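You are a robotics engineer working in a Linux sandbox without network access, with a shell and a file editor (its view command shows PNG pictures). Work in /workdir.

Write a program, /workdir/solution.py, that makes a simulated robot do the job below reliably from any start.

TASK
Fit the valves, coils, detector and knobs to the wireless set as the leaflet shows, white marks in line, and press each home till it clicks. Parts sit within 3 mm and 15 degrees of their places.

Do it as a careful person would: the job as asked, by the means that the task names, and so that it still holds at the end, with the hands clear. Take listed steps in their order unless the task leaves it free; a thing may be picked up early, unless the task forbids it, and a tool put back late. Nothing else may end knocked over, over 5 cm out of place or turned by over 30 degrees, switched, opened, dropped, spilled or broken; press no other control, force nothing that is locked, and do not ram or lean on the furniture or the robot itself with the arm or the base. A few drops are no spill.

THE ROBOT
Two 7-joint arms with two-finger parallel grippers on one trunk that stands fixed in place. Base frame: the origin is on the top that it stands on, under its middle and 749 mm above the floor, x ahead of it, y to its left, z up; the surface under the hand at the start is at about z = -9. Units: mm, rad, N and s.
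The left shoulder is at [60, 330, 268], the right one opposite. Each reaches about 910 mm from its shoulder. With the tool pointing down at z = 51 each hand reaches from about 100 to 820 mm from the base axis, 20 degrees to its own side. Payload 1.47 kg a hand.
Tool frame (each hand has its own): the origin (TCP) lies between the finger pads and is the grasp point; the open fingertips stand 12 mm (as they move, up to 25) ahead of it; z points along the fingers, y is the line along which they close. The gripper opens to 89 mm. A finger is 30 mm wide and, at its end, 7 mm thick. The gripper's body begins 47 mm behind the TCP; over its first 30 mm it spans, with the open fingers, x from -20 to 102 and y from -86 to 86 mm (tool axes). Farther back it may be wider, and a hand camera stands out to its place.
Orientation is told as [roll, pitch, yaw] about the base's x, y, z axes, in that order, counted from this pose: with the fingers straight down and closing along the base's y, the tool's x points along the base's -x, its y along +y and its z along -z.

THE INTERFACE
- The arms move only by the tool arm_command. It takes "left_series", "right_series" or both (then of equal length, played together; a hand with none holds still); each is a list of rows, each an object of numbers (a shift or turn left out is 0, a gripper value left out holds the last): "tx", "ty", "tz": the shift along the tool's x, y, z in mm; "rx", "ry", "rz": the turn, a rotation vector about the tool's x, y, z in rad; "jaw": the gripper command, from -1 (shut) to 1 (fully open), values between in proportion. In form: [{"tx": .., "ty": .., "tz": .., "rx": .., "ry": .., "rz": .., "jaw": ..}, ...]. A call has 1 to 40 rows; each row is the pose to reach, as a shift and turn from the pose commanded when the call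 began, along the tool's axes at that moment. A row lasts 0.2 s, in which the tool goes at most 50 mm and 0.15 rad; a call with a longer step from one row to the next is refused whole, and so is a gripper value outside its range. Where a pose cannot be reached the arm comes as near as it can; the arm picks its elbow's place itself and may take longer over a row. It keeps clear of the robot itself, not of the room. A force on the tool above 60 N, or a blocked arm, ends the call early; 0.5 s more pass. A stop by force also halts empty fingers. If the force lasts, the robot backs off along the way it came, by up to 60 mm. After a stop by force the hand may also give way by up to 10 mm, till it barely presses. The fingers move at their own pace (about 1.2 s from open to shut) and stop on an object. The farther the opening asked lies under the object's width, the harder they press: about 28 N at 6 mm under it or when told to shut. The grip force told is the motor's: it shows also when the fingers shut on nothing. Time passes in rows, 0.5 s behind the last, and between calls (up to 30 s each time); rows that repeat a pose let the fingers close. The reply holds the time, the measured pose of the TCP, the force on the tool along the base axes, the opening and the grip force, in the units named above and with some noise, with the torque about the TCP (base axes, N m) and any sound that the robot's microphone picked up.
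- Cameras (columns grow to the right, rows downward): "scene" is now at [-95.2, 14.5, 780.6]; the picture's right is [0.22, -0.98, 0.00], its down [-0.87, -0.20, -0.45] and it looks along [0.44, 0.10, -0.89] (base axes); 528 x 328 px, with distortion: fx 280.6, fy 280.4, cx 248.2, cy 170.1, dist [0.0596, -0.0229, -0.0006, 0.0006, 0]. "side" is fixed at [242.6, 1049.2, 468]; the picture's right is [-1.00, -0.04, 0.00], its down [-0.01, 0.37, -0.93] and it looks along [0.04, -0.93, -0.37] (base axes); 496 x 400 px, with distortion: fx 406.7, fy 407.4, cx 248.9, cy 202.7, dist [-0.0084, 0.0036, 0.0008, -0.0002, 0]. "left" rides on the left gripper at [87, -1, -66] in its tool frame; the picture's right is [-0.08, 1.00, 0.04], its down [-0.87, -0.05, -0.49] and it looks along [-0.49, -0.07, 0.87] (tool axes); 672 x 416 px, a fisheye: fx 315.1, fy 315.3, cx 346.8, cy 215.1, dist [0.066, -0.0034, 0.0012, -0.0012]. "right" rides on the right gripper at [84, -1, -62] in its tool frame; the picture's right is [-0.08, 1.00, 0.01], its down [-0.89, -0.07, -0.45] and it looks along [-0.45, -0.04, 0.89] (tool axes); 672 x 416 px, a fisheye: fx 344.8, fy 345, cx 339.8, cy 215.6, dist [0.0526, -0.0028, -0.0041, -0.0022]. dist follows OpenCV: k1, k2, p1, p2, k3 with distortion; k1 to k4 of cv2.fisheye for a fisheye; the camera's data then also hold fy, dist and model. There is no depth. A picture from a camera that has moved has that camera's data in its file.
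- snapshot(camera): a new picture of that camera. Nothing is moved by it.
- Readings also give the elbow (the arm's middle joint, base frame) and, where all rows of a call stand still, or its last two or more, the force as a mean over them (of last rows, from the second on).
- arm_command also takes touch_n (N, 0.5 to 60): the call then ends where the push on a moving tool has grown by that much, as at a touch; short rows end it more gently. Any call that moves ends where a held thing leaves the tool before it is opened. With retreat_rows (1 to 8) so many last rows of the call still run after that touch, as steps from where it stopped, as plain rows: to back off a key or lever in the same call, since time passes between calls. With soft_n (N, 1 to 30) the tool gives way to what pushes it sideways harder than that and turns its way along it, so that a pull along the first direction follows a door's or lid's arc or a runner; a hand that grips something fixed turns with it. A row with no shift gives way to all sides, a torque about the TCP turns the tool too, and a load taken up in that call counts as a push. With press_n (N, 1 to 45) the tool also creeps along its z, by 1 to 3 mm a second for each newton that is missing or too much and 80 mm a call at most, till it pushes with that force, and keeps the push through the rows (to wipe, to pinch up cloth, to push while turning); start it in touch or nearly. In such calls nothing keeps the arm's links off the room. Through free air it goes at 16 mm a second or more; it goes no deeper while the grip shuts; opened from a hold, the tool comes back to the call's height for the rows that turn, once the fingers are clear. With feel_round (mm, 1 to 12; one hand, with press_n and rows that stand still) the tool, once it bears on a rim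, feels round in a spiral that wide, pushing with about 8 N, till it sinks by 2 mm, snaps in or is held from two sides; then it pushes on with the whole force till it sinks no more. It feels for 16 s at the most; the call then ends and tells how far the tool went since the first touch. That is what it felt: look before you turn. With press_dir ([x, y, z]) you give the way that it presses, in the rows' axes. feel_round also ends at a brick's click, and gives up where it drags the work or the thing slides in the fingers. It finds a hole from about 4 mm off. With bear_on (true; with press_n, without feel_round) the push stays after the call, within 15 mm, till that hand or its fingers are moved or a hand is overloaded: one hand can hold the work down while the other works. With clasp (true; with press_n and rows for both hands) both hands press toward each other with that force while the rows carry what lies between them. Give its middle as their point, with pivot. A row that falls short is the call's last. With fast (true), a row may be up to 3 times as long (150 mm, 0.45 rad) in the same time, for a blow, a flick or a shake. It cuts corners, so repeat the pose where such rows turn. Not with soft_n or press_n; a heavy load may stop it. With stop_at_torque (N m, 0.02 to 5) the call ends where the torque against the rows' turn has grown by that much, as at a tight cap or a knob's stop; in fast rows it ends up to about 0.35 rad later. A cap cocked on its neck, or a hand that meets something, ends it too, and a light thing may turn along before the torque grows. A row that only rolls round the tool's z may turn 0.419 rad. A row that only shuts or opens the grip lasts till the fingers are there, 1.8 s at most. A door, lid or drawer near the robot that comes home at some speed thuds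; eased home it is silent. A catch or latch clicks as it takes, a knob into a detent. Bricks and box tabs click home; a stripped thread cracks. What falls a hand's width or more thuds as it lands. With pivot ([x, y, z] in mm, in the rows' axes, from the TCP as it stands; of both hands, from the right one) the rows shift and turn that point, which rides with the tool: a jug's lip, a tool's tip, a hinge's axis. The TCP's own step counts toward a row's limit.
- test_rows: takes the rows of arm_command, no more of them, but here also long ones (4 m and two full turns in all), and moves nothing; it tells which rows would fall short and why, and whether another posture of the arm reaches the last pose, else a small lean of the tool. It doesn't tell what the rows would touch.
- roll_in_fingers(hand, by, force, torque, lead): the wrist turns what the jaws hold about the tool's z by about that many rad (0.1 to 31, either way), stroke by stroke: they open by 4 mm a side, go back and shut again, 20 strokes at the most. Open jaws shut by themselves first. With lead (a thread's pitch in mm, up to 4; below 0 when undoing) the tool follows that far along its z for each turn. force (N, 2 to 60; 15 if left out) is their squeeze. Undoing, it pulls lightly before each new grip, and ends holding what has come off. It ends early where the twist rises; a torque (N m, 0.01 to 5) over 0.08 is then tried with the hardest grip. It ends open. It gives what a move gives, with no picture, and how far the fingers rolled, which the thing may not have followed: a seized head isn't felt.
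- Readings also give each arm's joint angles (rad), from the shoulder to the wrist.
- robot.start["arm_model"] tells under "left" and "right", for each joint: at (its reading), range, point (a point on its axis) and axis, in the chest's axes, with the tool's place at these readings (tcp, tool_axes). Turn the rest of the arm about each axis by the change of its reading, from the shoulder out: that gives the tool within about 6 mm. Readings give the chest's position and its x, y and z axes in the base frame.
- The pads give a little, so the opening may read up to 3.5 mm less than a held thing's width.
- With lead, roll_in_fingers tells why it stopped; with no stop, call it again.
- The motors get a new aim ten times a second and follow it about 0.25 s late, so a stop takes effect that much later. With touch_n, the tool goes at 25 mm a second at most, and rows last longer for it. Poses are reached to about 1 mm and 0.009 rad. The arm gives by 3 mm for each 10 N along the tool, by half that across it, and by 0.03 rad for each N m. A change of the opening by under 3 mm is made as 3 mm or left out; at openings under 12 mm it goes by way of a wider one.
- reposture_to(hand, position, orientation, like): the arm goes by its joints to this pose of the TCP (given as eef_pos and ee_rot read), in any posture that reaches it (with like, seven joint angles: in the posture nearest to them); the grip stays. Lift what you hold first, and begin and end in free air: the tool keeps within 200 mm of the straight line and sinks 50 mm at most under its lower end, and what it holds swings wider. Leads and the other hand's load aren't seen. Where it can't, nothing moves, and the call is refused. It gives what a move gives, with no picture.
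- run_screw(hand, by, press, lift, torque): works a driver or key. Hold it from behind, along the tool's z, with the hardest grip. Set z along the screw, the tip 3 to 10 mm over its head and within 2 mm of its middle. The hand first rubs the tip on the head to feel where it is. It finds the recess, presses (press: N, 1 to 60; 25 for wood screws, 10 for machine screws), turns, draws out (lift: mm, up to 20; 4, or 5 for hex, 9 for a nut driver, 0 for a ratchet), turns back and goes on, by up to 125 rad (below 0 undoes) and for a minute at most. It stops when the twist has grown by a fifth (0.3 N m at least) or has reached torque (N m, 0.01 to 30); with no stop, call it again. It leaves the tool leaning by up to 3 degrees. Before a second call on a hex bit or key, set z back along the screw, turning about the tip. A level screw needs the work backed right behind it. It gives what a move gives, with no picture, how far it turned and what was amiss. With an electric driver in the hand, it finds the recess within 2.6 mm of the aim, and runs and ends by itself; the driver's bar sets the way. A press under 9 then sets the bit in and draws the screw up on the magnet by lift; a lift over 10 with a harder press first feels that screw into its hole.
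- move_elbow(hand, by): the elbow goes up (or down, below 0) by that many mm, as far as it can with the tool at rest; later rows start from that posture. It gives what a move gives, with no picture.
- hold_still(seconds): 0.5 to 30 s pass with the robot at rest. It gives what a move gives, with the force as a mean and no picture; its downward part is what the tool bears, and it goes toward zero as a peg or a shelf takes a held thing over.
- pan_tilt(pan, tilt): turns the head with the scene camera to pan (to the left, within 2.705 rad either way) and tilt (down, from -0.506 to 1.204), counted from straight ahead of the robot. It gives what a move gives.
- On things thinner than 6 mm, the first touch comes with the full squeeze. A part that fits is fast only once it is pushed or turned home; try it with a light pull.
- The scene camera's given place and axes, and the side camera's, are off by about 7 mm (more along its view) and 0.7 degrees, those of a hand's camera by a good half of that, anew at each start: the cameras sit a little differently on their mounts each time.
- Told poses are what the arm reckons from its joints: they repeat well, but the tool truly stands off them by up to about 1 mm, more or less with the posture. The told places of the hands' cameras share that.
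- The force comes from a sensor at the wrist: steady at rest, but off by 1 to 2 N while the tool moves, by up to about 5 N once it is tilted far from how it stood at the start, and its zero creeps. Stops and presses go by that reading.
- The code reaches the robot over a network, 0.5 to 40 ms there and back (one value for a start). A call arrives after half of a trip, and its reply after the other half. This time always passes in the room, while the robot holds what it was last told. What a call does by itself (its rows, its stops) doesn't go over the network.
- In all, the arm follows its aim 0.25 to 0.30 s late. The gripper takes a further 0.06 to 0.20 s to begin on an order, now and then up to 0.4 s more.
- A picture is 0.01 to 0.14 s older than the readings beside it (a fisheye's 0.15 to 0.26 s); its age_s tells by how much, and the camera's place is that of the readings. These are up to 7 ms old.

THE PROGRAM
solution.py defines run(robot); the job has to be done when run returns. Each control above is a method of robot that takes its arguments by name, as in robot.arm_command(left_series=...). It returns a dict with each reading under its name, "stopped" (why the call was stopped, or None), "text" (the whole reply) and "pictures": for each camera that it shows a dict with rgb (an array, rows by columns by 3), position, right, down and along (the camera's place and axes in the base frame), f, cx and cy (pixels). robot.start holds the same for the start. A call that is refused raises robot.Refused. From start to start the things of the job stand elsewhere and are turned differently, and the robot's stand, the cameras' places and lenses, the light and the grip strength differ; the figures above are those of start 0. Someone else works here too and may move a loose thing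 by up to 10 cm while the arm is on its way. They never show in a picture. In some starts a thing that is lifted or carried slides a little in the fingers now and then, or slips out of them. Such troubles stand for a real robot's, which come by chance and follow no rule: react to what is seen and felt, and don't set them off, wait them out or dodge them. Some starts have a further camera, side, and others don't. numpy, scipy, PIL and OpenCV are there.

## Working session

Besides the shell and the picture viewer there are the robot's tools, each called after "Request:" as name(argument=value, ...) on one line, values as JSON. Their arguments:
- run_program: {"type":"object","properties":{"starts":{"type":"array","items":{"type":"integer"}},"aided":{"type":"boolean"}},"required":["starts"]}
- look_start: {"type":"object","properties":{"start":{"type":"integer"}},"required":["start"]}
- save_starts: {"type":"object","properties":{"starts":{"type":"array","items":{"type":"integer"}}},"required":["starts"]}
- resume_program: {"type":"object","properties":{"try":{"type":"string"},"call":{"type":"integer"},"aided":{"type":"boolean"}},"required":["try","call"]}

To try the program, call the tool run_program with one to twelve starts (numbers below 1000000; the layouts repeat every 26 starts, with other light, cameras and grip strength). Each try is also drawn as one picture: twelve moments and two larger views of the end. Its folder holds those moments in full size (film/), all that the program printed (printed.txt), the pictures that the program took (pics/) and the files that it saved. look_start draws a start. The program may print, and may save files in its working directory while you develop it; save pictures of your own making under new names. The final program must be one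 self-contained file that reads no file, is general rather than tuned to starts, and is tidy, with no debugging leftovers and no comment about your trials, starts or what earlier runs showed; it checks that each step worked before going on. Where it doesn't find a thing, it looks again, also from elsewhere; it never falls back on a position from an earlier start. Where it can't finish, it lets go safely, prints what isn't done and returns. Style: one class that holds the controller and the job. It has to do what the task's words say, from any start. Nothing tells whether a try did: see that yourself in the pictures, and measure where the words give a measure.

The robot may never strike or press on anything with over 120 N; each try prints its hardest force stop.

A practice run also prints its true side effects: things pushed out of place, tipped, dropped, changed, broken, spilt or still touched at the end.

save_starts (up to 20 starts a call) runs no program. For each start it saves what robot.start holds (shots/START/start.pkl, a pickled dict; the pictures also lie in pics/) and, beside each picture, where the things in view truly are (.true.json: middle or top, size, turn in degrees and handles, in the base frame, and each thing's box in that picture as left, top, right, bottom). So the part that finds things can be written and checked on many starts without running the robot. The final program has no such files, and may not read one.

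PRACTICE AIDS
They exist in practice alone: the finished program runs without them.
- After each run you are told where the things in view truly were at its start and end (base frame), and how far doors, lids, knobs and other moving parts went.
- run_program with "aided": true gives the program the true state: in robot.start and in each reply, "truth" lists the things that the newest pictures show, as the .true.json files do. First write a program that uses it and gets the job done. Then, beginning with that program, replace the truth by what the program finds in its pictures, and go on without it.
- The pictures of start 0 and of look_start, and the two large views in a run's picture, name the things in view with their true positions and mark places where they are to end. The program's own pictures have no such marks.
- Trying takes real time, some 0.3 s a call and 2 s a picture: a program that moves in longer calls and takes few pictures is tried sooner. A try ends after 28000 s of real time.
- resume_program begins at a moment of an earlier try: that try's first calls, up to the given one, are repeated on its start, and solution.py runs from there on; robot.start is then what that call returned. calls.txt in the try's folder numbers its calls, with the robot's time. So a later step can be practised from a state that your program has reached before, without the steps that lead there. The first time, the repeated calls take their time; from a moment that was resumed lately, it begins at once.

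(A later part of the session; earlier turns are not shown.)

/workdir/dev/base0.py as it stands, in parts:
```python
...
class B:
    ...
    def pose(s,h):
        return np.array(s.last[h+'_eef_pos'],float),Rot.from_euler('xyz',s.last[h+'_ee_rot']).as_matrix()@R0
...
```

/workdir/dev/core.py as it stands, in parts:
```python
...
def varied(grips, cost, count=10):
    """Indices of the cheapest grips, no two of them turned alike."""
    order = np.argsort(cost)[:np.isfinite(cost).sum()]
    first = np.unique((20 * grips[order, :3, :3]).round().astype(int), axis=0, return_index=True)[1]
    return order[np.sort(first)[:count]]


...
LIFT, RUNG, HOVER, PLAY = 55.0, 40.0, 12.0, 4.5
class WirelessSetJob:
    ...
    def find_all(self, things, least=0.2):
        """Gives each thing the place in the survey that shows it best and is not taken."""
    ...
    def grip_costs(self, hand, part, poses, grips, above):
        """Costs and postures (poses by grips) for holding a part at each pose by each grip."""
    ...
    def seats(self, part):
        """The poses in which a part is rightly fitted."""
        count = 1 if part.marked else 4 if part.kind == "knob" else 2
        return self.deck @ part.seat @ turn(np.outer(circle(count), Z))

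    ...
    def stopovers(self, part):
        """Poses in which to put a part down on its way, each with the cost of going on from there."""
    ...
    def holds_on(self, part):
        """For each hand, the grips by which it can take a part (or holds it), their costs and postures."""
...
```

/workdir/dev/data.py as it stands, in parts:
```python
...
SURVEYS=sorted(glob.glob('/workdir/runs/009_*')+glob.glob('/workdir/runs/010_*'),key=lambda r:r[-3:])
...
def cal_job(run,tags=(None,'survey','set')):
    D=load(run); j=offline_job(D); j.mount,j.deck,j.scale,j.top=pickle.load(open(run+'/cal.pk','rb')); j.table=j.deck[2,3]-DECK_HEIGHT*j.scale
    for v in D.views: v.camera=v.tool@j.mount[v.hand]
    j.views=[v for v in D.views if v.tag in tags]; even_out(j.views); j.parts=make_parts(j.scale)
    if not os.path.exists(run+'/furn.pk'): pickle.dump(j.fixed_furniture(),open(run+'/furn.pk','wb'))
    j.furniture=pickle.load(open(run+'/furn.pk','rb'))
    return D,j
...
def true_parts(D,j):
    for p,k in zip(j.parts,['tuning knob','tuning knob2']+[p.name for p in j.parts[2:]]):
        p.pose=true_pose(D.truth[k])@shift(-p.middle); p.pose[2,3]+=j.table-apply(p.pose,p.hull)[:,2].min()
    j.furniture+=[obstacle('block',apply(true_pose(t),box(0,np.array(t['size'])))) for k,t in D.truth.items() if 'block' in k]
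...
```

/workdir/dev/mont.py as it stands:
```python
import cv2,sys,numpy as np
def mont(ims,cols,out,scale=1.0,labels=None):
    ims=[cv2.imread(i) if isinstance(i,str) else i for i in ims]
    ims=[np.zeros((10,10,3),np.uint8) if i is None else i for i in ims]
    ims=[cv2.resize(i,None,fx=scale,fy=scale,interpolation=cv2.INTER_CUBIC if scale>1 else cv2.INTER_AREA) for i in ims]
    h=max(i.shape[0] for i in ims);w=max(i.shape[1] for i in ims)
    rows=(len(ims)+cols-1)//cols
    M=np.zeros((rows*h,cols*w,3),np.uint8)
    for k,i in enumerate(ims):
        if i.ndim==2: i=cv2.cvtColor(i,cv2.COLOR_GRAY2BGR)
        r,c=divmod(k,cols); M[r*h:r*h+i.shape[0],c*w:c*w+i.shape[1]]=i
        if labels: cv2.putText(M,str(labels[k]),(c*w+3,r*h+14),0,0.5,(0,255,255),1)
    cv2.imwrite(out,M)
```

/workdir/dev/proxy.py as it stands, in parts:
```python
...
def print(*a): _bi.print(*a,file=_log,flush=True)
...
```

```bash
cd /workdir; cat src/b2_vision.py
```

```text
# ---------------------------------------------------------------- seeing

def camera_pose(picture):
    return frame(picture["down"], picture["along"], picture["position"])


def make_view(picture, hand, tool, opening, mount):
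    rgb = cv2.GaussianBlur(np.asarray(picture["rgb"], np.float32), (0, 0), 0.6)
    return Record(hand=hand, tool=tool, camera=tool @ mount, rgb=rgb, cast=np.zeros(3),
                  focal=np.array([picture["f"], picture["fy"]]),
                  centre=np.array([picture["cx"], picture["cy"]]),
                  bend=np.r_[picture["dist"][::-1], 1],
                  fingers=[obstacle(hand, apply(tool, points)) for points in finger_shapes(opening)])


def project(view, points):
    """Pixels of points in a fisheye view."""
    local = (points - view.camera[:3, 3]) @ view.camera[:3, :3]
    off_axis = np.hypot(local[..., 0], local[..., 1]) + 1e-9
    angle = np.minimum(np.arctan2(off_axis, local[..., 2]), 1.4)
    bent = angle * np.polyval(view.bend, angle ** 2)
    return local[..., :2] * (bent / off_axis)[..., None] * view.focal + view.centre


def rays_through(view, pixels):
    flat, angles = (pixels - view.centre) / view.focal, np.linspace(0, 1.4, 200)
    angle = np.interp(norm(flat), angles * np.polyval(view.bend, angles ** 2), angles)[:, None]
    return np.c_[unit(flat) * np.sin(angle), np.cos(angle)] @ view.camera[:3, :3].T


def in_frame(view, pixels, border=4):
    inside = (pixels > border) & (pixels < np.array(view.rgb.shape[1::-1]) - 1 - border)
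    return inside.all(-1) & (norm((pixels - view.centre) / view.focal) < 1.02)


def sample(image, pixels):
    """An image's values at a two-dimensional array of pixels."""
    return cv2.remap(image, pixels.astype(np.float32), None, cv2.INTER_LINEAR,
                     borderMode=cv2.BORDER_REPLICATE)


def tone(rgb):
    """Lightness and two colour contrasts, in which exposure and colour cast are mere offsets."""
    return np.log(np.asarray(rgb, np.float32) + 10) @ TONE_AXES.T


def finger_shapes(opening):
    half, tip = opening / 2, tip_ahead(opening)
    for side in (-1, 1):
        yield np.r_[box((0, side * (half + 3.5), tip), (32, 9, 2)),
                    box((0, side * (half + 8), tip - 40), (34, 18, 2))]
        yield box((0, side * (half + 22), tip - 58), (36, 46, 38))


def uncovered(view, obstacles, margin):
    """A mask of the pixels that show neither the fingers nor any of the obstacles."""
    mask = np.ones(view.rgb.shape[:2], np.float32)
    for thing in view.fingers + obstacles:
        corners = thing.points[ConvexHull(thing.points).simplices]
        edges = np.linspace(corners, np.roll(corners, -1, 1), 6, axis=2)
        for facet in project(view, edges.reshape(len(corners), -1, 3)).round().astype(np.int32):
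            cv2.fillPoly(mask, [facet], 0)
    return cv2.erode(mask, np.ones((2 * margin + 1,) * 2))


def plan_view(views, low, high, height, pitch, obstacles=()):
    """The tones of a level plane, each spot from the views that look most steeply down on it."""
    axes = [np.arange(low[i], high[i], pitch) for i in (0, 1)]
    points = grid(*axes, [height]).reshape(len(axes[0]), -1, 3)
    layers = np.zeros((len(views), *points.shape), np.float16)
    worth = layers[..., 0].copy()
    for index, view in enumerate(views):
        pixels = project(view, points)
        seen = in_frame(view, pixels) * sample(uncovered(view, list(obstacles), 3), pixels)
        central = 1 - 0.3 * norm((pixels - view.centre) / view.focal) ** 2
        layers[index] = tone(sample(view.rgb, pixels)) - view.cast
        worth[index] = seen * central * unit(view.camera[:3, 3] - points)[..., 2] ** 2
    return Record(views=views, points=points, pitch=pitch, layers=layers, worth=worth,
                  tones=fused(layers, worth))


def fused(layers, worth):
    """For each spot the median of its three best layers, or the best if there are fewer, or 0."""
    order = np.argsort(-worth, 0)[:3]
    order = np.where(np.take_along_axis(worth, order, 0) > 0.3, order, order[0])
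    tones = np.median(np.float32(np.take_along_axis(layers, order[..., None], 0)), 0)
    return tones * (worth.max(0) > 0.1)[..., None]


def even_out(views):
    """Finds the casts with which the views agree and the table top has the tone zero."""
    plan = plan_view(views, (0, -700), (900, 700), 0, 15)
    rows, differences = [np.ones(len(views))], [np.zeros(3)]
    for i, j in itertools.combinations(range(len(views)), 2):
        both = (plan.worth[i] > 0.3) & (plan.worth[j] > 0.3)
        if both.sum() > 50:
            rows.append(np.sqrt(both.sum()) * np.subtract(*np.eye(len(views))[[i, j]]))
            differences.append(rows[-1][i] * np.median((plan.layers[i] - plan.layers[j])[both], 0))
    casts = np.linalg.lstsq(rows, differences, rcond=None)[0]
    near = (abs(plan.points - 320 * X) < 300).all(2)
    tones = fused(plan.layers - casts[:, None, None], plan.worth)[near]
    alike = norm(tones - tones[:, None]) < 0.06
    table = tones[alike[alike.sum(1).argmax()]].mean(0)
    for view, cast in zip(views, casts):
        view.cast = view.cast + cast + table


def table_top(plan):
    """The sides of the table top: they lie round the largest stretch that has its tone."""
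    plain = (norm(plan.tones * (0.15, 1, 1)) < 0.11) & (plan.worth.max(0) > 0.1)
    plain = cv2.morphologyEx(np.uint8(plain), cv2.MORPH_OPEN, np.ones((3, 3)))
    _, labels, stats, _ = cv2.connectedComponentsWithStats(plain)
    areas = np.r_[0, stats[1:, cv2.CC_STAT_AREA]]
    return faces_of(plan.points[areas[labels] > 0.1 * areas.max()][:, :2])


def template(model, pose, pitch, way):
    """A model and its shadow, seen along a way on the plane z = 0: tones and their weights."""
    pieces = [(apply(pose, piece.points), piece.material) for piece in model]
    pieces.sort(key=lambda piece: (piece[1] != "glass", piece[1] not in ("mirror", "metal"),
                                   -piece[0].mean(0) @ way))
    flats = [(points - points[:, 2:] * way / way[2])[:, 1::-1] * 3 / pitch for points, _ in pieces]
    half = (abs(np.concatenate(flats)).max(0) / 3 + 10 / pitch).astype(int) + 1
    canvas = np.zeros((*(6 * half[::-1] + 3), 4), np.float32)
    for flat, (_, material) in zip(flats, pieces):
        corners = (flat + 3 * half + 1).round().astype(np.int32)
        cv2.fillConvexPoly(canvas, cv2.convexHull(corners), (*TONES[material], 1))
    canvas[..., 0] -= 0.8 * (1 - canvas[..., 3]) * cv2.GaussianBlur(canvas[..., 3], (0, 0), 24 / pitch)
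    canvas = cv2.GaussianBlur(canvas, (0, 0), 2.2)[1::3, 1::3]
    tones, cover = canvas[..., :3], canvas[..., 3]
    rim = cv2.dilate(cover, cv2.getStructuringElement(cv2.MORPH_ELLIPSE, (int(18 / pitch) | 1,) * 2))
    weight = (cover + rim) / (cover + rim).sum()
    tones[..., 0] -= (weight * tones[..., 0]).sum()
    return tones, weight


def matches(plan, model, poses, count=4, way=-Z):
    """The best places in a plan for a model in any of the poses, as (score up to 1, pose)."""
    def swept(layer, kernel):
        return cv2.filter2D(layer, -1, kernel, borderType=cv2.BORDER_CONSTANT)

    image = cv2.GaussianBlur(np.float32(plan.tones), (0, 0), 0.6)
    squares = (image ** 2).sum(2)
    best, which = np.full(image.shape[:2], -1, np.float32), np.zeros(image.shape[:2], int)
    for index, pose in enumerate(shift(-plan.points[0, 0] * Z) @ poses):
        tones, weight = template(model, pose, plan.pitch, way)
        common = sum(swept(image[..., i], weight * tones[..., i]) for i in range(3))
        contrast = swept(squares, weight) - swept(image[..., 0], weight) ** 2
        score = 2 * common / (contrast + (weight * norm(tones) ** 2).sum())
        which[score > best], best = index, np.maximum(score, best)
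    found = []
    for _ in range(count):
        spot = np.unravel_index(best.argmax(), best.shape)
        found.append((float(best[spot]), shift(plan.points[spot] * (1, 1, 0)) @ poses[which[spot]]))
        best[norm(plan.points - plan.points[spot]) < 0.5 * plan.pitch * min(weight.shape)] = -1
    return found


def outline(view, model, pose, obstacles, shortest):
    """Visible points on the outlines of a model's pieces, their tangents and their pieces."""
    eye = apply(inverse(pose), view.camera[:3, 3])
    rows = [np.zeros((0, 7))]
    for index, piece in enumerate(model):
        if not piece.edged:
            continue
        rays = piece.points - eye
        local = rays @ frame(view.camera[:3, 1] @ pose[:3, :3], rays.mean(0), 0)[:3, :3]
        flat = local[:, :2] / local[:, 2:] * view.focal
        ring = cv2.convexHull(flat.astype(np.float32), returnPoints=False)[:, 0]
        ring = np.r_[ring, ring[0]]
        run = np.r_[0, np.cumsum(norm(np.diff(flat[ring], axis=0)))]
        if run[-1] > shortest:
            count = int(np.clip(run[-1] / 3, 6, 80))
            at = np.interp((np.arange(count) + 0.5) * run[-1] / count, run, np.arange(len(run)))
            a, b = piece.points[ring[at.astype(int)]], piece.points[ring[at.astype(int) + 1]]
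            rows.append(np.c_[a + (b - a) * (at % 1)[:, None], unit(b - a), np.full(count, index)])
    rows = np.concatenate(rows)
    rows = rows[in_frame(view, project(view, apply(pose, rows[:, :3])))]
    for index, piece in enumerate(model):
        if piece.faces is not None:
            rows = rows[(rows[:, 6] == index) | ~hidden_by(piece.faces, eye, rows[:, :3])]
    for thing in view.fingers + list(obstacles):
        rows = rows[~hidden_by(thing.faces @ pose, eye, rows[:, :3])]
    return apply(pose, rows[:, :3]), rows[:, 3:6] @ pose[:3, :3].T, rows[:, 6].astype(int)


def edges(view, model, pose, reach, obstacles=()):
    """Where a view shows edges within reach (pixels) of a model's outline.

    For each point of the outline: how far out its edge lies, how clear that edge is, and by
    how many pixels the point goes outward for each millimetre that it is moved.
    """
    points, tangents, pieces = outline(view, model, pose, obstacles, 6 * reach)
    vague = np.array([piece.material in ("glass", "hole") for piece in model])[pieces]
    found = Record(points=points, slopes=points, gaps=0.0 * vague, clear=0.0 * vague, sharp=~vague)
    found.pieces = pieces  # DEV
    if not len(points):
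        return found
    pixels = project(view, points)
    rates = (project(view, points[:, None] + 0.01 * np.eye(3)) - pixels[:, None]) / 0.01
    along = unit((tangents[:, None] @ rates)[:, 0])
    normals = along[:, ::-1] * (1, -1)
    offsets = np.arange(-reach - 2, reach + 2.1, 0.5)
    lines = pixels[:, None] + normals[:, None] * offsets[:, None]
    rgb = np.mean([sample(view.rgb, lines + side * along[:, None]) for side in (-1, 0, 1)], 0)
    tones, light, offsets = tone(rgb), rgb ** 2.2, offsets[2:-1] - 0.25
    steps, rises = tones[:, :-3] - tones[:, 3:], light[:, :-3] - light[:, 3:]
    wanted = unit(np.array([TONES[piece.material] for piece in model]) * (0.6, 1, 1))[pieces]
    strength = np.where(vague[:, None], 0.5 * norm(steps), (steps @ wanted[..., None])[..., 0])
    peak = np.arange(len(points)), (strength / (1 + (offsets / reach) ** 2)).argmax(1)
    rise = (rises @ unit(rises[peak])[..., None])[..., 0] * (abs(offsets - offsets[peak[1], None]) < 1.8)
    share = np.maximum(rise - 0.5 * rise.max(1, keepdims=True), 1e-9)
    found.slopes, found.gaps = (rates @ normals[..., None])[..., 0], share @ offsets / share.sum(1)
    found.clear = np.clip(strength[peak] / 0.06 - 0.3, 0, 1) * (abs(found.gaps) < reach)
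    return found


def twist_rows(found, pivot, axes):
    """For each edge: pixels outward for a shift along each axis, and for a turn about it."""
    return np.c_[found.slopes @ axes, np.cross(found.points - pivot, found.slopes) @ axes]


def robust_step(rows, gaps, clear, reach, spread, so_far):
    """The step that closes most gaps while the sum of all steps stays within its spread."""
    step, prior = np.zeros(len(spread)), (0.6 * reach / np.asarray(spread)) ** 2
    for width in (1.0, 0.5, 0.3, 0.3):
        weighted = rows.T * clear / (1 + ((rows @ step - gaps) / (width * reach)) ** 2) ** 2
        step = np.linalg.solve(weighted @ rows + np.diag(prior), weighted @ gaps - prior * so_far)
    return step


def fit(views, model, pose, spread, reaches, obstacles=(), axes=np.eye(3)):
    """Lays a model's outline on the edges in some views; gives the pose and the share that fits.

    spread tells how far the pose may be off: three shifts along the axes, three turns about them.
    """
    middle, so_far = model[0].points.mean(0), np.zeros(6)
    for reach in reaches:
        found = [edges(view, model, pose, reach, obstacles) for view in views]
        pivot = apply(pose, middle)
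        rows = np.concatenate([twist_rows(some, pivot, axes) for some in found])
        gaps, clear, sharp = np.concatenate([(some.gaps, some.clear, some.sharp) for some in found], 1)
        step = robust_step(rows, gaps, clear * (0.4 + 0.6 * sharp), reach, spread, so_far)
        pose, so_far = shift(axes @ step[:3]) @ turn(axes @ step[3:], pivot) @ pose, so_far + step
    return pose, (clear * sharp * (abs(rows @ step - gaps) < 0.6 * reach)).sum() / (sharp.sum() + 5)


def settle(views, model, pose, obstacles):
    """Fits a thing that rests as in a pose, or else lies askew if the views plainly say so."""
    level = fit(views, model, pose, (8, 8, 0.05, 5e-4, 5e-4, 0.3), (11, 7, 4, 3, 2), obstacles)
    if not 0.2 < level[1] < 0.8:
        return level
    askew = fit(views, model, level[0], (4, 4, 3, 0.1, 0.1, 0.2), (7, 4, 3, 2), obstacles)
    sunk = apply(level[0], model[0].points)[:, 2].min() - apply(askew[0], np.concatenate([piece.points for piece in model]))[:, 2].min()
    return askew if askew[1] > level[1] + 0.12 and sunk < 2 else level


def calibrate(views, mounts, deck, scale, reaches):
    """Fits the deck's pose, the set's scale and the cameras' mounts to views of the set."""
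    spread = np.r_[20, 20, 20, 1e-5, 1e-5, 0.1, 0.05, np.tile([3, 3, 3, 0.006, 0.006, 0.006], 2),
                   np.full(3 * len(views), 0.5)]
    so_far, mounts = np.zeros(len(spread)), dict(mounts)
    for reach in reaches:
        model, rows, found = scaled(set_model(), scale), [], []
        for index, view in enumerate(views):
            own, mount = slice(19 + 3 * index, 22 + 3 * index), 7 + 6 * HANDS.index(view.hand)
            view.camera = shift(so_far[own]) @ view.tool @ mounts[view.hand]
            found.append(edges(view, model, deck, reach))
            block = np.zeros((len(found[-1].gaps), len(spread)))
            block[:, :6] = twist_rows(found[-1], deck[:3, 3], np.eye(3))
            block[:, 6] = (found[-1].slopes * (found[-1].points - deck[:3, 3])).sum(1)
            block[:, mount:mount + 6] = -twist_rows(found[-1], view.camera[:3, 3], view.camera[:3, :3])
            block[:, own] = -found[-1].slopes
            rows.append(block)
        gaps, clear = np.concatenate([(some.gaps, some.clear) for some in found], 1)
        step = robust_step(np.concatenate(rows), gaps, clear, reach, spread, so_far)
        deck, scale = shift(step[:3]) @ turn(step[3:6], deck[:3, 3]) @ deck, scale * (1 + step[6])
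        for hand, change in zip(HANDS, step[7:19].reshape(2, 6)):
            mounts[hand] = mounts[hand] @ shift(change[:3]) @ turn(change[3:])
        so_far += step
    return mounts, deck, scale, np.mean(clear * (abs(gaps) < 1.2))


def has_colour(views, piece, pose):
    """Whether the hue of a strongly coloured piece is to be seen at its place."""
    wanted = np.array(TONES[piece.material][1:])
    points = apply(pose, 0.8 * piece.points + 0.2 * piece.points.mean(0))[None]
    seen = [np.median(tone(sample(view.rgb, project(view, points)))[0] - view.cast, 0)[1:]
            for view in views]
    return norm(wanted) < 0.5 or (seen @ unit(wanted) / (norm(seen) + 0.03)).max() > 0.78


def mark_angle(views, part, pose, scale):
    """How far a part is turned about its axis from a pose, by its white mark, and how plainly."""
    if part.kind == "valve":
        spots, facing = grid([0], [-14.9], np.arange(13, 29, 2.5)), -Y
    else:
        spots, facing = np.r_[grid([0], [5, 7, 9], [24]), grid([0], [15.5, 18, 20.5], [6])], Z
    angles = circle(180)
    poses = pose @ turn(np.outer(angles, Z))
    whiter = unit(np.subtract(TONES["white"], TONES[part.model[0].material]))
    total, count = np.zeros(180), np.full(180, 2.0)
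    for view in views:
        eye = view.camera[:3, 3]
        lines = [apply(poses, scale * spots + x * X) for x in (0, -3, 3)]
        middle, *sides = [tone(sample(view.rgb, project(view, line))) @ whiter for line in lines]
        seen = (unit(eye - lines[0]) * (poses[:, None, :3, :3] @ facing)).sum(2) > 0.25
        seen &= in_frame(view, project(view, lines[0]))
        for faces in [finger.faces for finger in view.fingers] + [part.model[1].faces @ inverse(pose)]:
            seen &= ~hidden_by(faces, eye, lines[0].reshape(-1, 3)).reshape(seen.shape)
        total += (seen * (middle - np.maximum(*sides))).sum(1)
        count += seen.sum(1)
    return angles[(total / count).argmax()], (total / count).max()


def shared_features(views):
    """The places of print and other patterns that two of the views show."""
    sift, matcher = cv2.SIFT_create(1200, contrastThreshold=0.02), cv2.BFMatcher(crossCheck=True)
    seen, places = [], []
    for view in views:
        grey = np.uint8(np.clip(view.rgb.mean(2) * 150 / np.exp(view.cast[0] / 0.9), 0, 255))
        keys, looks = sift.detectAndCompute(grey, np.uint8(uncovered(view, [], 4)))
        if len(keys) > 1:
            seen.append((view.camera[:3, 3], rays_through(view, cv2.KeyPoint_convert(keys)), looks))
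    for (eye, rays, looks), (other_eye, other_rays, other_looks) in itertools.combinations(seen, 2):
        i, j = np.array([(m.queryIdx, m.trainIdx) for m in matcher.match(looks, other_looks)]).T
        across = np.cross(rays[i], other_rays[j])
        depth = (np.cross(other_eye - eye, other_rays[j]) * across).sum(1) / (norm(across) ** 2 + 1e-9)
        meet = (abs(unit(across) @ (other_eye - eye)) < 1.5) & (norm(across) > 0.15) & (depth > 80)
        places.append(eye + rays[i][meet] * depth[meet, None])
    return np.concatenate(places)


def leaflet_shape(features, table):
    """The wedge that the leaflet's stand fills, from the features that lie on its leaning board."""
    points, lean = features[abs(features[:, 2] - table - 165) < 135] - table * Z, np.tan(deg(30))
    backs = heading(circle(720))
    depths = np.round((backs @ points.T - lean * points[:, 2]) / 5)
    counts = [np.unique(row, return_counts=True) for row in depths]
    best = np.argmax([count.max(initial=0) for _, count in counts])
    if counts[best][1].max(initial=0) < 40:
        return None
    depth = counts[best][0][counts[best][1].argmax()]
    stand = frame(backs[best], Z, table * Z)
    board = points[abs(depths[best] - depth) <= 1] @ stand[:3, :3]
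    board = board[abs(board[:, 0] - np.percentile(board[:, 0], (2, 98)).mean()) < 240]
    left, right = np.sort(board[:, 0])[[8, -9]]
    width = max(right - left + 32, 750 - (right - left))
    wedge = [(x, y, z) for x in (-width / 2, width / 2)
             for y, z in ((0, 0), (300 * lean, 300), (205, 300), (205, 0))]
    return apply(stand @ shift(((left + right) / 2, np.median(board[:, 1] - lean * board[:, 2]), 0)), wedge)
```

```bash
cd /workdir/dev; cat t9.py x_run.py proxy.py build.py ed.py; cat lg.sh sm.sh; cat data.py
```

```text
from data import *
def one(run):
    D,j=cal_job(run); j.find_all([]); true_parts(D,j); o=[]; t0=time.time()
    j.travel=j.set_jaw=j.move=j.rise=lambda *a,**k:None; core.say=print if len(sys.argv)>1 else lambda *a:None
    for p in j.parts:
        s=''
        for k in range(5):
            pl=j.plan_transfer(p)
            if pl.cost>18+9*p.moves and j.drag(p): s+=f'D{pl.cost:.0f}'.replace('inf',''); continue
            if np.isinf(pl.cost): s+='NONE'; break
            s+=f"{pl.hand[0]}{pl.cost:.0f}({pl.dbg[0]})"; p.pose=pl.goal; p.moves+=1
            if pl.final: break
        p.pose=j.seats(p)[0]; p.fitted=True; o.append(s)
    return run[-3:]+' '+' '.join(o).replace('(0)','')+f' t{time.time()-t0:.0f}'
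for l in Pool(2).imap(one,[r for r in SURVEYS if len(sys.argv)<2 or r[-3:] in sys.argv]): print(l,flush=True)
_dump=open('dump.pk','wb')
def dump(tag,view,part,*a): _pk.dump((tag,_P.n,view.hand,view.tool,view.camera,part.name,*a),_dump); _dump.flush()
def keep(job,part):
    st={k:v for k,v in job.__dict__.items() if k in('aim','mount','told_mount','table','scale','deck','top','mishaps','furniture')}
    st['reading']={k:v for k,v in job.reading.items() if k not in('pictures','truth')}
    st['parts']=[dict(pose=p.pose,fitted=p.fitted,moves=p.moves,misses=p.misses) for p in job.parts]
    _pk.dump(('keep',_P.n,[p is part for p in job.parts].index(True),st),_dump); _dump.flush()
def off(part,pose):
    T=[t for k,t in _P.truth.items() if k.startswith(part.name)]
    if not T: return ''
    m=apply(pose,part.middle); t=min(T,key=lambda t:norm(m-t['centre']))
    return f"OFF {m-t['centre']} yaw {(np.degrees(np.arctan2(pose[1,0],pose[0,0]))-t['yaw']+180)%360-180:.1f} tilt {t.get('tilt')}"
def run(robot):
    global _P
    _P=Proxy(robot); j=WirelessSetJob(_P)
    try: j.run()
    except Exception: say(_tb.format_exc()[-900:])
    say('real',round(_tm.time()-_P.t0),'cpu',round(_tm.process_time()))
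import pickle as _pk, time as _tm, sys as _sys, builtins as _bi, traceback as _tb
np.set_printoptions(precision=2,suppress=True,linewidth=200)
_log=open('log.txt','w')
def print(*a): _bi.print(*a,file=_log,flush=True)
def say(*a): _bi.print(*a); print(*a)
class Proxy:
    def __init__(s,r,verbose=True):
        s._r=r; s.start=r.start; s.Refused=r.Refused; s._f=open('calls.pk','wb'); s.n=0; s.v=verbose; s.truth={}; s._put('start',{},r.start); s._cpu=_tm.process_time(); s.t0=_tm.time()
    def _put(s,n,kw,r):
        if isinstance(r,dict):
            for t in r.get('truth') or []:
                k=t['name']
                if k=='tuning knob' and k in s.truth and np.linalg.norm(np.subtract(s.truth[k]['centre'],t['centre']))>25: k+='2'
                s.truth[k]=t
            r=dict(r); r['pictures']={c:dict(p,rgb=cv2.imencode('.png',p['rgb'])[1]) for c,p in r.get('pictures',{}).items()}
        _pk.dump((n,kw,r),s._f); s._f.flush()
    def __getattr__(s,n):
        def f(**kw):
            cpu=_tm.process_time()-s._cpu; s.n+=1
            names=[x.name for x in _tb.extract_stack()]; names=names[len(names)-names[::-1].index('run'):]
            who='/'.join([x for x in names if x not in('call','f','picture')][-3:])
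            try: r=getattr(s._r,n)(**kw)
            except s.Refused as e:
                s._put(n,kw,str(e)); print(f'  #{s.n} {who} REFUSED {e}'); s._cpu=_tm.process_time(); raise
            s._put(n,kw,r)
            h=kw.get('hand') or ('left' if 'left_series' in kw else 'right' if 'right_series' in kw else s.__dict__.get('h','left')); s.h=h
            o={k:v for k,v in kw.items() if not k.endswith('series') and k not in('hand','position','orientation','like','press_dir')}
            if n=='test_rows':
                if 'short' in r['text']: print(f'  #{s.n} {who}',r['text'][:300])
            elif n=='snapshot': print(f'  #{s.n} {who} snap {kw["camera"]}'+(f' cpu {cpu:.1f}' if cpu>.5 else ''))
            elif s.v:
                ex=[l for l in r['text'].splitlines() if not l.startswith(('left_','right_','time_s','chest','head pan','left joints','right joints'))]
                print(f"  #{s.n} {who} {h[0]} t{r['time_s']} p{r[h+'_eef_pos']} F{r[h+'_contact_force']} w{r[h+'_gripper_width']} g{r[h+'_gripper_force']} {o or ''} {' | '.join(ex)[:300]}"+(f' cpu {cpu:.1f}' if cpu>.5 else ''))
            s._cpu=_tm.process_time()
            return r
        return f
import sys,glob
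core=''.join(open(f).read() for f in sorted(glob.glob('/workdir/src/*.py')))
open('/workdir/dev/core.py','w').write(core)
if len(sys.argv)>1:
    if sys.argv[1]=='final': out=''.join(l for l in core.splitlines(True) if not l.rstrip().endswith('# DEV'))
    else: out=core+''.join('\n'+open('/workdir/dev/'+f).read() for f in sys.argv[1:])
    open('/workdir/solution.py','w').write(out)
import glob
def sub(a,b,count=1):
    hits=[f for f in glob.glob('/workdir/src/*.py') if a in open(f).read()]
    n=sum(open(f).read().count(a) for f in hits)
    assert n==count or (count==0 and n),(n,a)
    for f in hits: s=open(f).read(); open(f,'w').write(s.replace(a,b))
def swap(name,text):
    """replace a whole def (function or method) by text"""
    import re
    ind='    ' if text.startswith('    ') or name.startswith('.') else ''; name=name.lstrip('.')
    for f in glob.glob('/workdir/src/*.py'):
        s=open(f).read(); m=re.search(r'^%sdef %s\(.*?(?=\n+(?:^%s\S|^\S|\Z))'%(ind,name,ind),s,re.S|re.M)
        if m:
            rest=s[m.end():]
            open(f,'w').write(s[:m.start()]+(text.rstrip('\n')+rest if text else rest.lstrip('\n'))); return
    raise KeyError(name)
#!/bin/bash
# usage: lg.sh run pattern before after [nth]
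f=$(ls -d /workdir/runs/*_start$1 | tail -1)/log.txt
n=$(grep -n -E "$2" $f | sed -n "${5:-1}p" | cut -d: -f1)
sed -n "$((n-$3)),$((n+$4))p" $f | sed -E 's/stops so far: [0-9]+, the hardest at [0-9]+ N( \|)?//; s/np.float64\(([-0-9]*\.[0-9]{0,2})[^)]*\)/\1/g; s/\{.seconds.: 0.5\}//; s/\(the readings.*//; s/([0-9]\.[0-9]{2})[0-9]+/\1/g; s/the force on the tool changed by as much.*/TOUCH/' | cut -c1-${W:-230}
#!/bin/bash
f=$(ls -d /workdir/runs/*_start$1 | tail -1)/log.txt
grep -v "^  #" $f | sed -E 's/np.float64\(([-0-9]*\.[0-9]{0,2})[^)]*\)/\1/g; s/([0-9]\.[0-9]{2})[0-9]+/\1/g; s/  +/ /g'
import pickle,glob,sys,time,os
from core import *
from mont import mont
np.set_printoptions(precision=2,suppress=True,linewidth=200)
SURVEYS=sorted(glob.glob('/workdir/runs/009_*')+glob.glob('/workdir/runs/010_*'),key=lambda r:r[-3:])
def calls(run):
    f=open(run+'/calls.pk','rb')
    while True:
        try: yield pickle.load(f)
        except Exception: return
def tool_of(r,h):
    P=shift(r[h+'_eef_pos']); P[:3,:3]=Rotation.from_euler('xyz',r[h+'_ee_rot']).as_matrix(); return P@FINGERS_DOWN
def load(run):
    V=[];T={};mount={}
    for i,(n,kw,r) in enumerate(calls(run)):
        if n=='tag': V[-1].tag=r; continue
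        if not isinstance(r,dict): continue
        if n=='start': start=r
        for t in r.get('truth') or []:
            k=t['name']
            if k=='tuning knob' and k in T and norm(np.subtract(T[k]['centre'],t['centre']))>25: k+='2'
            T[k]=t
        if 'left_eef_pos' in r: last=r
        if n=='snapshot' and kw['camera'] in HANDS:
            h=kw['camera']; p=dict(r['pictures'][h]); p['rgb']=cv2.imdecode(p['rgb'],1); t=tool_of(last,h)
            mount.setdefault(h,inverse(t)@camera_pose(p))
            v=make_view(p,h,camera_pose(p)@inverse(mount[h]),last[h+'_gripper_width'],mount[h]); v.tag=None; v.n=i; v.reading=last; V.append(v)
    return Record(views=V,truth=T,mount=mount,start=start)
def untone(t,gain=1):
    return np.clip(np.exp(t@np.linalg.inv(TONE_AXES).T)*gain-10,0,255).astype(np.uint8)[...,::-1]
def true_pose(t): return shift(t['centre'])@turn(deg(t['yaw'])*Z)@turn(deg(t['tilt'])*X)
def true_deck(T):
    t=T['wireless set']; s=t['size'][0]/350
    return shift([*t['centre'][:2],t['foot_top_z'][0]+66.3*s])@turn(deg(t['yaw'])*Z),s
def overlay(v,items,z=2,crop=True,obstacles=(),reach=3):
    im=cv2.resize(np.clip(v.rgb,0,255).astype(np.uint8)[...,::-1],None,fx=z,fy=z,interpolation=cv2.INTER_CUBIC); U=[]
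    for model,pose in items:
        e=edges(v,model,pose,reach,obstacles); u=project(v,e.points); U.append(u)
        for p,g,c in zip(u,e.gaps,e.clear): cv2.circle(im,tuple(np.round((p+.5)*z-.5).astype(int)),1,(0,255,0) if c>.5 and abs(g)<1.2 else (0,0,255),-1)
    U=np.concatenate(U[:1] if crop==1 else U)
    if crop and len(U):
        lo=np.maximum(U.min(0)-25,0).astype(int)*z; hi=(U.max(0)+25).astype(int)*z; im=im[lo[1]:hi[1],lo[0]:hi[0]]
    return im
def loadcal(run):
    D=load(run); D.mounts,D.deck,D.scale,D.top=pickle.load(open(run+'/cal.pk','rb'))
    for v in D.views: v.camera=v.tool@D.mounts[v.hand]
    D.survey=[v for v in D.views if v.tag=='survey']; even_out(D.survey); D.table=D.deck[2,3]-DECK_HEIGHT*D.scale
    return D
from multiprocessing import Pool
cv2.setNumThreads(1)
def offline_job(D):
    st=dict(D.start); R=Record(start=st,snapshot=lambda camera:st); j=WirelessSetJob(R); j.views=[v for v in D.views if v.tag=='survey']; return j
def cal_job(run,tags=(None,'survey','set')):
    D=load(run); j=offline_job(D); j.mount,j.deck,j.scale,j.top=pickle.load(open(run+'/cal.pk','rb')); j.table=j.deck[2,3]-DECK_HEIGHT*j.scale
    for v in D.views: v.camera=v.tool@j.mount[v.hand]
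    j.views=[v for v in D.views if v.tag in tags]; even_out(j.views); j.parts=make_parts(j.scale)
    if not os.path.exists(run+'/furn.pk'): pickle.dump(j.fixed_furniture(),open(run+'/furn.pk','wb'))
    j.furniture=pickle.load(open(run+'/furn.pk','rb'))
    return D,j
import core; core.say=print; core.dump=core.keep=core.off=lambda *a:None
def true_parts(D,j):
    for p,k in zip(j.parts,['tuning knob','tuning knob2']+[p.name for p in j.parts[2:]]):
        p.pose=true_pose(D.truth[k])@shift(-p.middle); p.pose[2,3]+=j.table-apply(p.pose,p.hull)[:,2].min()
    j.furniture+=[obstacle('block',apply(true_pose(t),box(0,np.array(t['size'])))) for k,t in D.truth.items() if 'block' in k]
def dumps(run):
    f=open(run+'/dump.pk','rb')
    while True:
        try: yield pickle.load(f)
        except Exception: return
def rundir(s): return sorted(glob.glob(f'/workdir/runs/{s}' if '_' in str(s) else f'/workdir/runs/*_start{s}'))[-1]
def restore(run,n,at=None):
    """job as it was at the last keep before call n, with the readings of call `at` (default n)"""
    run=rundir(run); k=[d for d in dumps(run) if d[0]=='keep' and d[1]<=n][-1]; last=None
    for i,(nm,kw,r) in enumerate(calls(run)):
        if i==0: st=r
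        if isinstance(r,dict) and 'left_eef_pos' in r: last=r
        if i>=(at or n): break
    j=WirelessSetJob(Record(start=st,snapshot=lambda camera:st)); s=dict(k[3]); P=s.pop('parts'); j.__dict__.update(s); j.reading=last
    j.parts=make_parts(j.scale)
    for p,q in zip(j.parts,P): p.__dict__.update(q)
    return j,j.parts[k[2]]
def view_at(run,n,j):
    for i,(nm,kw,r) in enumerate(calls(rundir(run))):
        if isinstance(r,dict) and 'left_eef_pos' in r: last=r
        if i==n:
            h=kw['camera']; p=dict(r['pictures'][h]); p['rgb']=cv2.imdecode(p['rgb'],1)
            v=make_view(p,h,camera_pose(p)@inverse(j.told_mount[h]),last[h+'_gripper_width'],j.mount[h]); v.truth=r.get('truth'); return v
def nearest(j,hand,q,b=None):
    a=j.arms[hand]; b=j.balls_now(hand) if b is None else b; T,pl,ax=forward(a,np.array(q)[None]); m,r,_=link_balls(pl,ax)
    M=np.r_[apply(T[0],b[:,:3]),m[0]]; R=np.r_[b[:,3],r]; o=[]
    for t in j.obstacles(hand):
        d=distance_to(t.faces,M)-R
        if t.name==hand: d[-4:]=999
        o.append((round(float(d.min())),t.name,int(d.argmin())-len(b)))
    return sorted(o)[:3]
def survey_job(run):
    """job of a full run, with its survey views"""
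    n=[d for d in dumps(rundir(run)) if d[0]=='keep'][0][1]; j,p=restore(run,n); j.views=[]
    for i,(nm,kw,r) in enumerate(calls(rundir(run))):
        if isinstance(r,dict) and 'left_eef_pos' in r: last=r
        if i>=n: break
        if nm=='snapshot' and i>2:
            h=kw['camera']; p=dict(r['pictures'][h]); p['rgb']=cv2.imdecode(p['rgb'],1)
            j.views.append(make_view(p,h,camera_pose(p)@inverse(j.told_mount[h]),last[h+'_gripper_width'],j.mount[h]))
    even_out(j.views); return j
def plan_image(j):
    pl=plan_view(j.views,(-60,-700),(900,700),j.table+10,2)
    im=np.ascontiguousarray(untone(pl.tones+tone([150,150,150]))[::-1,::-1])
    def px(p): return tuple(int(v) for v in ((700-p[1])/2,(900-p[0])/2))
    for o in j.obstacles('left'): cv2.polylines(im,[cv2.convexHull(np.array([px(p) for p in o.points]))],True,(0,255,255),1)
    return im
```

```bash
cd /workdir/dev; python3 build.py; OMP_NUM_THREADS=1 timeout 550 python3 t9.py
```

```text
104 l1(15) l0 r5(45) l7(90)l2(25) l8(45) l7(59) r6(25)l0 l10(70)l0 r17(90)r7(40)l0 l7(70)r0 t17
105 l2(30) l0 l2(30) l4(25) l3(25) l10(90)l4(35) l5(40)r0 l6(70)r0 r5(70)r0 l10(70)l0 t14
106 l2(30) l0 r3(15) l3(25) l4(35) l12(70)l3(35) r7(70)r0 r4(40)l0 l13(90)r0 r5(70)l0 t15
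108 l1 l0 l0 l10(120)r3(25) l10(120)l3(25) l3(25) r7(90)l0 r5(55)l0 l5(70)l0 r11(70)l0 t17
109 l0 l0 l3(45) r3(35) l5(55) l3(35) l6(40)l0 l5(55)r0 r5(55)r0 r6(55)r1 t14
110 l0 r0 r0 r7(90) Dl6(25) l6(35) l7(70)l1 r5(55)l0 r4(55)r0 r5(55)r0 t15
111 l0 l0 l0 r11(90)l3(35) l5(45) l3(25) r6(25)r0 r17(115)r7(55)r0 r4(55)r0 l7(70)l0 t17
112 l0 l0 l0 l8(90)l3(25) l3(25) l3(25) r6(40)r0 Dr13(90)r1 l9(25)l1(25) l1(25) t13
113 l2(30) l0 l0 Dl4(35) l5(55) l4(25) r5(70)r0 r8(70)r0 r4(40)r0 l5(40)r0 t14
114 r3(30) r0 r1(15) r6(90) r5(55) r8(90)r3(25) r17(115)r8(70)r0 l5(55)r0 Dl13(90)r1 Dr6(55)r0 t19
115 r0 r1 l2(30) Dr8(90) r5(70) l9(70)l3(25) l3(40)r0 l4(70)r0 l4(70)r0 r17(115)l6(25)l0 t18
116 l2(30) l1(15) l4(45) DDl11(90)l3(25) r9(35) l4(55) r4(25)r0 r4(40)r0 r17(90)r8(70)r0 r11(70)l0 t16
117 l0 l0 r1(15) r13(120)l3(25) l3(25) l3(25) r14(70)r0 r5(55)r0 D22r10(70)r0 D24r10(70)r0 t18
118 l2(30) l0 l2(30) Dl2(25) l5(55) l4(45) r5(70)r0 l9(90)l0 l5(70)l0 r6(40)r0 t15
119 r2(15) l4(30) l0 l9(90)l3(25) l3(25) l3(35) D19l8(55)l0 r7(45)r0 l6(55)r0 r5(40)r0 t17
120 l1(15) l0 l2(30) l8(90)l3(25) l3(25) l4(45) r17(115)r10(90)r0 DD23Dr25(90)r13(90) r17(90)r10(90)r0 r4(25)r0 t20
121 r3(45) r0 l0 r4(25) r10(120)l3(25) DDDr2(25) r5(25)r0 r5(55)r0 r4(55)r1 r7(90)r1 t16
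122 l0 l0 l0 r8(120)l2(25) r5(55) l3(25) l12(70)r0 r5(40)r0 r9(90)r0 l17(70)l19(70)l10(25)r0 t19
123 l0 r1(15) r5(30) l16(90)r4(35) l9(90) l4(55) r5(40)l0 r4(40)l0 l4(40)l0 r5(25)l1 t14
124 l2(30) l0 l0 r8(90)r3(25) r5(25) l4(45) r4(40)r0 l5(55)l0 l9(70)l0 l5(45)r0 t15
125 r4(15) l2(30) r0(15) l3(25) l16(117)l3(25) l2(25) l4(55)r0 r5(25)r0 r6(55)l0 r5(40)l0 t14
126 l1(15) r2(15) l0 l3(25) r5(45) r4(45) r6(70)l0 r5(55)r0 r5(55)l0 D26D28D26D30r27(115) t20
127 l0 l0 l2(30) r11(90)l3(25) r5(55) Dl9(42) l16(90)l19(70)l10(40)l0 r4(40)l0 r17(90)r8(70)r0 r5(40)l0 t20
129 l0 l0 r1(15) r14(120)r3(25) l10(117)r3(25) l3(35) r4(40)r0 r18(115)r9(90)r0 r6(55)r0 D18l19(90)r12(55)r0 t18
```

```bash
cd /workdir/dev; cat > tmp.py <<'E'
from data import *
def one(s,idx):
    run=[r for r in SURVEYS if r.endswith(s)][0]
    D,j=cal_job(run); j.find_all([]); true_parts(D,j)
    for p in j.parts[:idx]: p.pose=j.seats(p)[0]; p.fitted=True
    p=j.parts[idx]
    print(s,p.name,p.pose[:3,3],'axis',p.pose[:3,2])
    goals,onward=j.stopovers(p)
    up=goals[:,2,2]>0.9
    print(' spots',goals[up][::8,:2,3].round().tolist(),onward[up][::8].round(1))
    for hand,grips,taking,starts in j.holds_on(p):
        lean=np.degrees(np.arccos(-grips[:,2,2].clip(-1,1))).round()
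        print(' ',hand,{l:round(taking[lean==l].min(),1) for l in np.unique(lean)})
        few=varied(grips, taking + np.clip(grips[:, 2, 2] + 0.7, 0, 1))
        cost,post=j.grip_costs(hand,p,goals,grips[few],LIFT)
        print('  few',lean[few],taking[few].round(1),'tool',(p.pose@grips[few])[:,2,2].round(2),(p.pose@grips[few])[:,2,1].round(2),'\n  up',(cost[up]+onward[up,None]).min(0).round(1))
        cost,post=j.grip_costs(hand,p,goals[up],grips,LIFT)
        c=(cost+onward[up,None]).min(0)+taking
        print('  all',{l:round(c[lean==l].min(),1) for l in np.unique(lean)})
for s,i in (('104',8),('111',7),('114',6),('120',6),('122',9)): one(s,i)
E
OMP_NUM_THREADS=1 python3 tmp.py 2>&1 | sed -E 's/np.float64\(([-0-9a-z.]*)\)/\1/g'
```

```text
104 green valve [121.28 106.57   5.96] axis [ 0.75 -0.66  0.05]
 spots [[444.0, -244.0], [468.0, 44.0], [420.0, -148.0], [252.0, 332.0], [492.0, 188.0], [252.0, -340.0], [516.0, 284.0], [540.0, -244.0], [180.0, 188.0], [156.0, -148.0], [108.0, 44.0], [84.0, 164.0]] [ 4.2  4.5  4.6  6.6  4.7  7.   5.1  5.6  7.2  7.2 11.5  9.5]
  left {70.0: 1.7, 90.0: 0.4, 115.0: 5.6}
  few [ 90.  70.  90.  90.  90.  90. 115.  90.] [0.4 1.7 1.5 1.6 2.7 5.3 5.6 8.1] tool [-1.   -0.92 -0.96 -0.96 -1.   -0.96 -0.85 -0.96] [ 0.    0.26  0.26 -0.26  0.   -0.26 -0.26  0.26] 
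  up [inf inf inf inf inf inf inf inf]
  all {70.0: inf, 90.0: 7.0, 115.0: inf}
  right {70.0: 3.4, 90.0: 0.1, 115.0: 2.3}
  few [ 90.  90.  90.  90.  90. 115. 115.  70.] [0.1 1.7 2.1 2.3 2.6 2.3 2.3 3.4] tool [-1.   -0.96 -0.96 -0.96 -1.   -0.88 -0.88 -0.92] [ 0.   -0.26  0.26 -0.26  0.    0.    0.    0.26] 
  up [inf inf inf inf inf inf inf inf]
  all {70.0: inf, 90.0: 7.5, 115.0: inf}
111 yellow valve [ 268.97 -278.73    8.31] axis [-0.92 -0.39  0.05]
 spots [[492.0, -268.0], [396.0, -292.0], [516.0, 68.0], [540.0, 164.0], [300.0, -340.0], [276.0, 356.0], [492.0, -28.0], [228.0, 260.0], [204.0, 92.0], [204.0, -76.0], [180.0, -172.0], [204.0, -364.0]] [4.  4.3 4.4 4.5 5.3 7.5 4.6 7.2 5.3 5.3 7.  9.9]
  left {90.0: 3.1, 115.0: 0.6}
  few [115. 115. 115. 115. 115.  90. 115.  90.  90.  90.] [0.6 0.9 2.1 2.1 2.5 3.1 3.5 4.5 4.7 5. ] tool [-0.88 -0.88 -0.85 -0.85 -0.85 -1.   -0.85 -0.96 -0.96 -1.  ] [ 0.    0.   -0.26  0.26  0.26  0.   -0.26  0.26 -0.26  0.  ] 
  up [inf inf inf inf inf inf inf inf inf inf]
  all {90.0: 14.7, 115.0: inf}
  right {90.0: 3.6, 115.0: 0.1}
  few [115. 115. 115. 115. 115. 115.  90.  90.  90.  90.] [0.1 1.7 1.7 1.7 1.9 2.7 3.6 4.9 6.9 6.9] tool [-0.88 -0.85 -0.85 -0.85 -0.88 -0.85 -1.   -0.96 -0.96 -1.  ] [ 0.   -0.26  0.26  0.26  0.   -0.26  0.   -0.26  0.26  0.  ] 
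  up [inf inf inf inf inf inf inf inf inf inf]
  all {90.0: 12.6, 115.0: inf}
114 red valve [ 729.   -198.92    9.29] axis [0.94 0.34 0.05]
 spots [[708.0, -292.0], [804.0, -292.0], [612.0, -340.0], [444.0, 20.0], [324.0, 212.0], [708.0, -28.0], [420.0, -76.0], [324.0, -148.0], [324.0, 308.0], [612.0, 44.0], [780.0, 68.0], [276.0, -316.0]] [ 3.  11.6  3.8  3.9  4.2  5.3  4.6  4.6  4.6  4.7  9.1  6.8]
  right {90.0: 1.7, 115.0: 0.5}
  few [115. 115.  90. 115. 115.  90.  90.] [0.5 0.6 1.7 1.7 1.7 2.4 5. ] tool [-0.88 -0.88 -1.   -0.85 -0.85 -0.96 -0.96] [ 0.    0.    0.    0.26 -0.26  0.26 -0.26] 
  up [inf inf inf inf inf inf inf]
  all {90.0: inf, 115.0: inf}
120 red valve [ 484.85 -105.98    7.08] axis [-0.6   0.8   0.05]
 spots [[468.0, 20.0], [564.0, -172.0], [252.0, -316.0], [516.0, 284.0], [396.0, -268.0], [252.0, 404.0], [156.0, -148.0], [132.0, 116.0], [180.0, 212.0], [60.0, -124.0], [60.0, 188.0]] [ 4.1  4.2  6.1  4.7  4.8  9.6  6.8  6.3  8.8 15.7 12.3]
  left {70.0: 2.3, 90.0: 0.7, 115.0: 0.1}
  few [115.  90.  90. 115.  90.  90.  70. 115. 115. 115.] [0.1 0.7 0.7 0.6 1.4 1.7 2.3 1.7 1.7 2.5] tool [-0.88 -1.   -1.   -0.88 -0.96 -0.96 -0.92 -0.85 -0.85 -0.85] [ 0.    0.    0.    0.    0.26 -0.26  0.26  0.26 -0.26 -0.26] 
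  up [inf inf inf inf inf inf inf inf inf inf]
  all {70.0: inf, 90.0: 10.9, 115.0: inf}
  right {70.0: 2.2, 90.0: 0.7, 115.0: 0.2}
  few [115. 115.  90.  90.  90.  90.  70. 115. 115. 115.] [0.2 0.2 0.7 0.7 1.4 1.4 2.2 1.7 1.7 2.9] tool [-0.88 -0.88 -1.   -1.   -0.96 -0.96 -0.92 -0.85 -0.85 -0.85] [ 0.    0.    0.    0.    0.26 -0.26  0.26  0.26 -0.26  0.26] 
  up [inf inf inf inf inf inf inf inf inf inf]
  all {70.0: inf, 90.0: 5.8, 115.0: inf}
122 blue valve [ 509.77 -200.38   12.86] axis [-0.87  0.48  0.05]
 spots [[492.0, 92.0], [468.0, -100.0], [564.0, -292.0], [612.0, 236.0], [444.0, -340.0], [276.0, 356.0], [228.0, -220.0], [132.0, 164.0], [228.0, -364.0], [132.0, 68.0], [132.0, -28.0], [60.0, -100.0]] [ 4.2  4.2  4.8  4.9  4.9 11.4  6.8  8.2  9.1  6.2  6.9 19.1]
  left {55.0: 2.5, 70.0: 0.0, 90.0: 0.0}
  few [70. 90. 90. 70. 70. 90. 90. 90. 90. 55.] [0.  0.  0.  1.4 1.5 1.3 1.3 1.3 1.3 2.5] tool [-0.96 -1.   -1.   -0.92 -0.92 -0.96 -0.96 -0.96 -0.96 -0.85] [ 0.    0.    0.   -0.26  0.26  0.26 -0.26  0.26 -0.26  0.  ] 
  up [inf inf inf inf inf inf inf inf inf inf]
  all {55.0: 6.8, 70.0: inf, 90.0: 5.2}
  right {55.0: 3.7, 70.0: 0.2, 90.0: 0.0, 115.0: 0.0}
  few [ 70.  90.  90. 115. 115.  70.  90.  90.  90.  90.] [0.2 0.  0.  0.  0.  1.4 1.4 1.4 1.5 1.6] tool [-0.96 -1.   -1.   -0.88 -0.88 -0.92 -0.96 -0.96 -0.96 -0.96] [ 0.    0.    0.    0.    0.    0.26  0.26 -0.26 -0.26  0.26] 
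  up [inf inf inf inf inf inf inf inf inf inf]
  all {55.0: 8.0, 70.0: inf, 90.0: 4.6, 115.0: inf}
```

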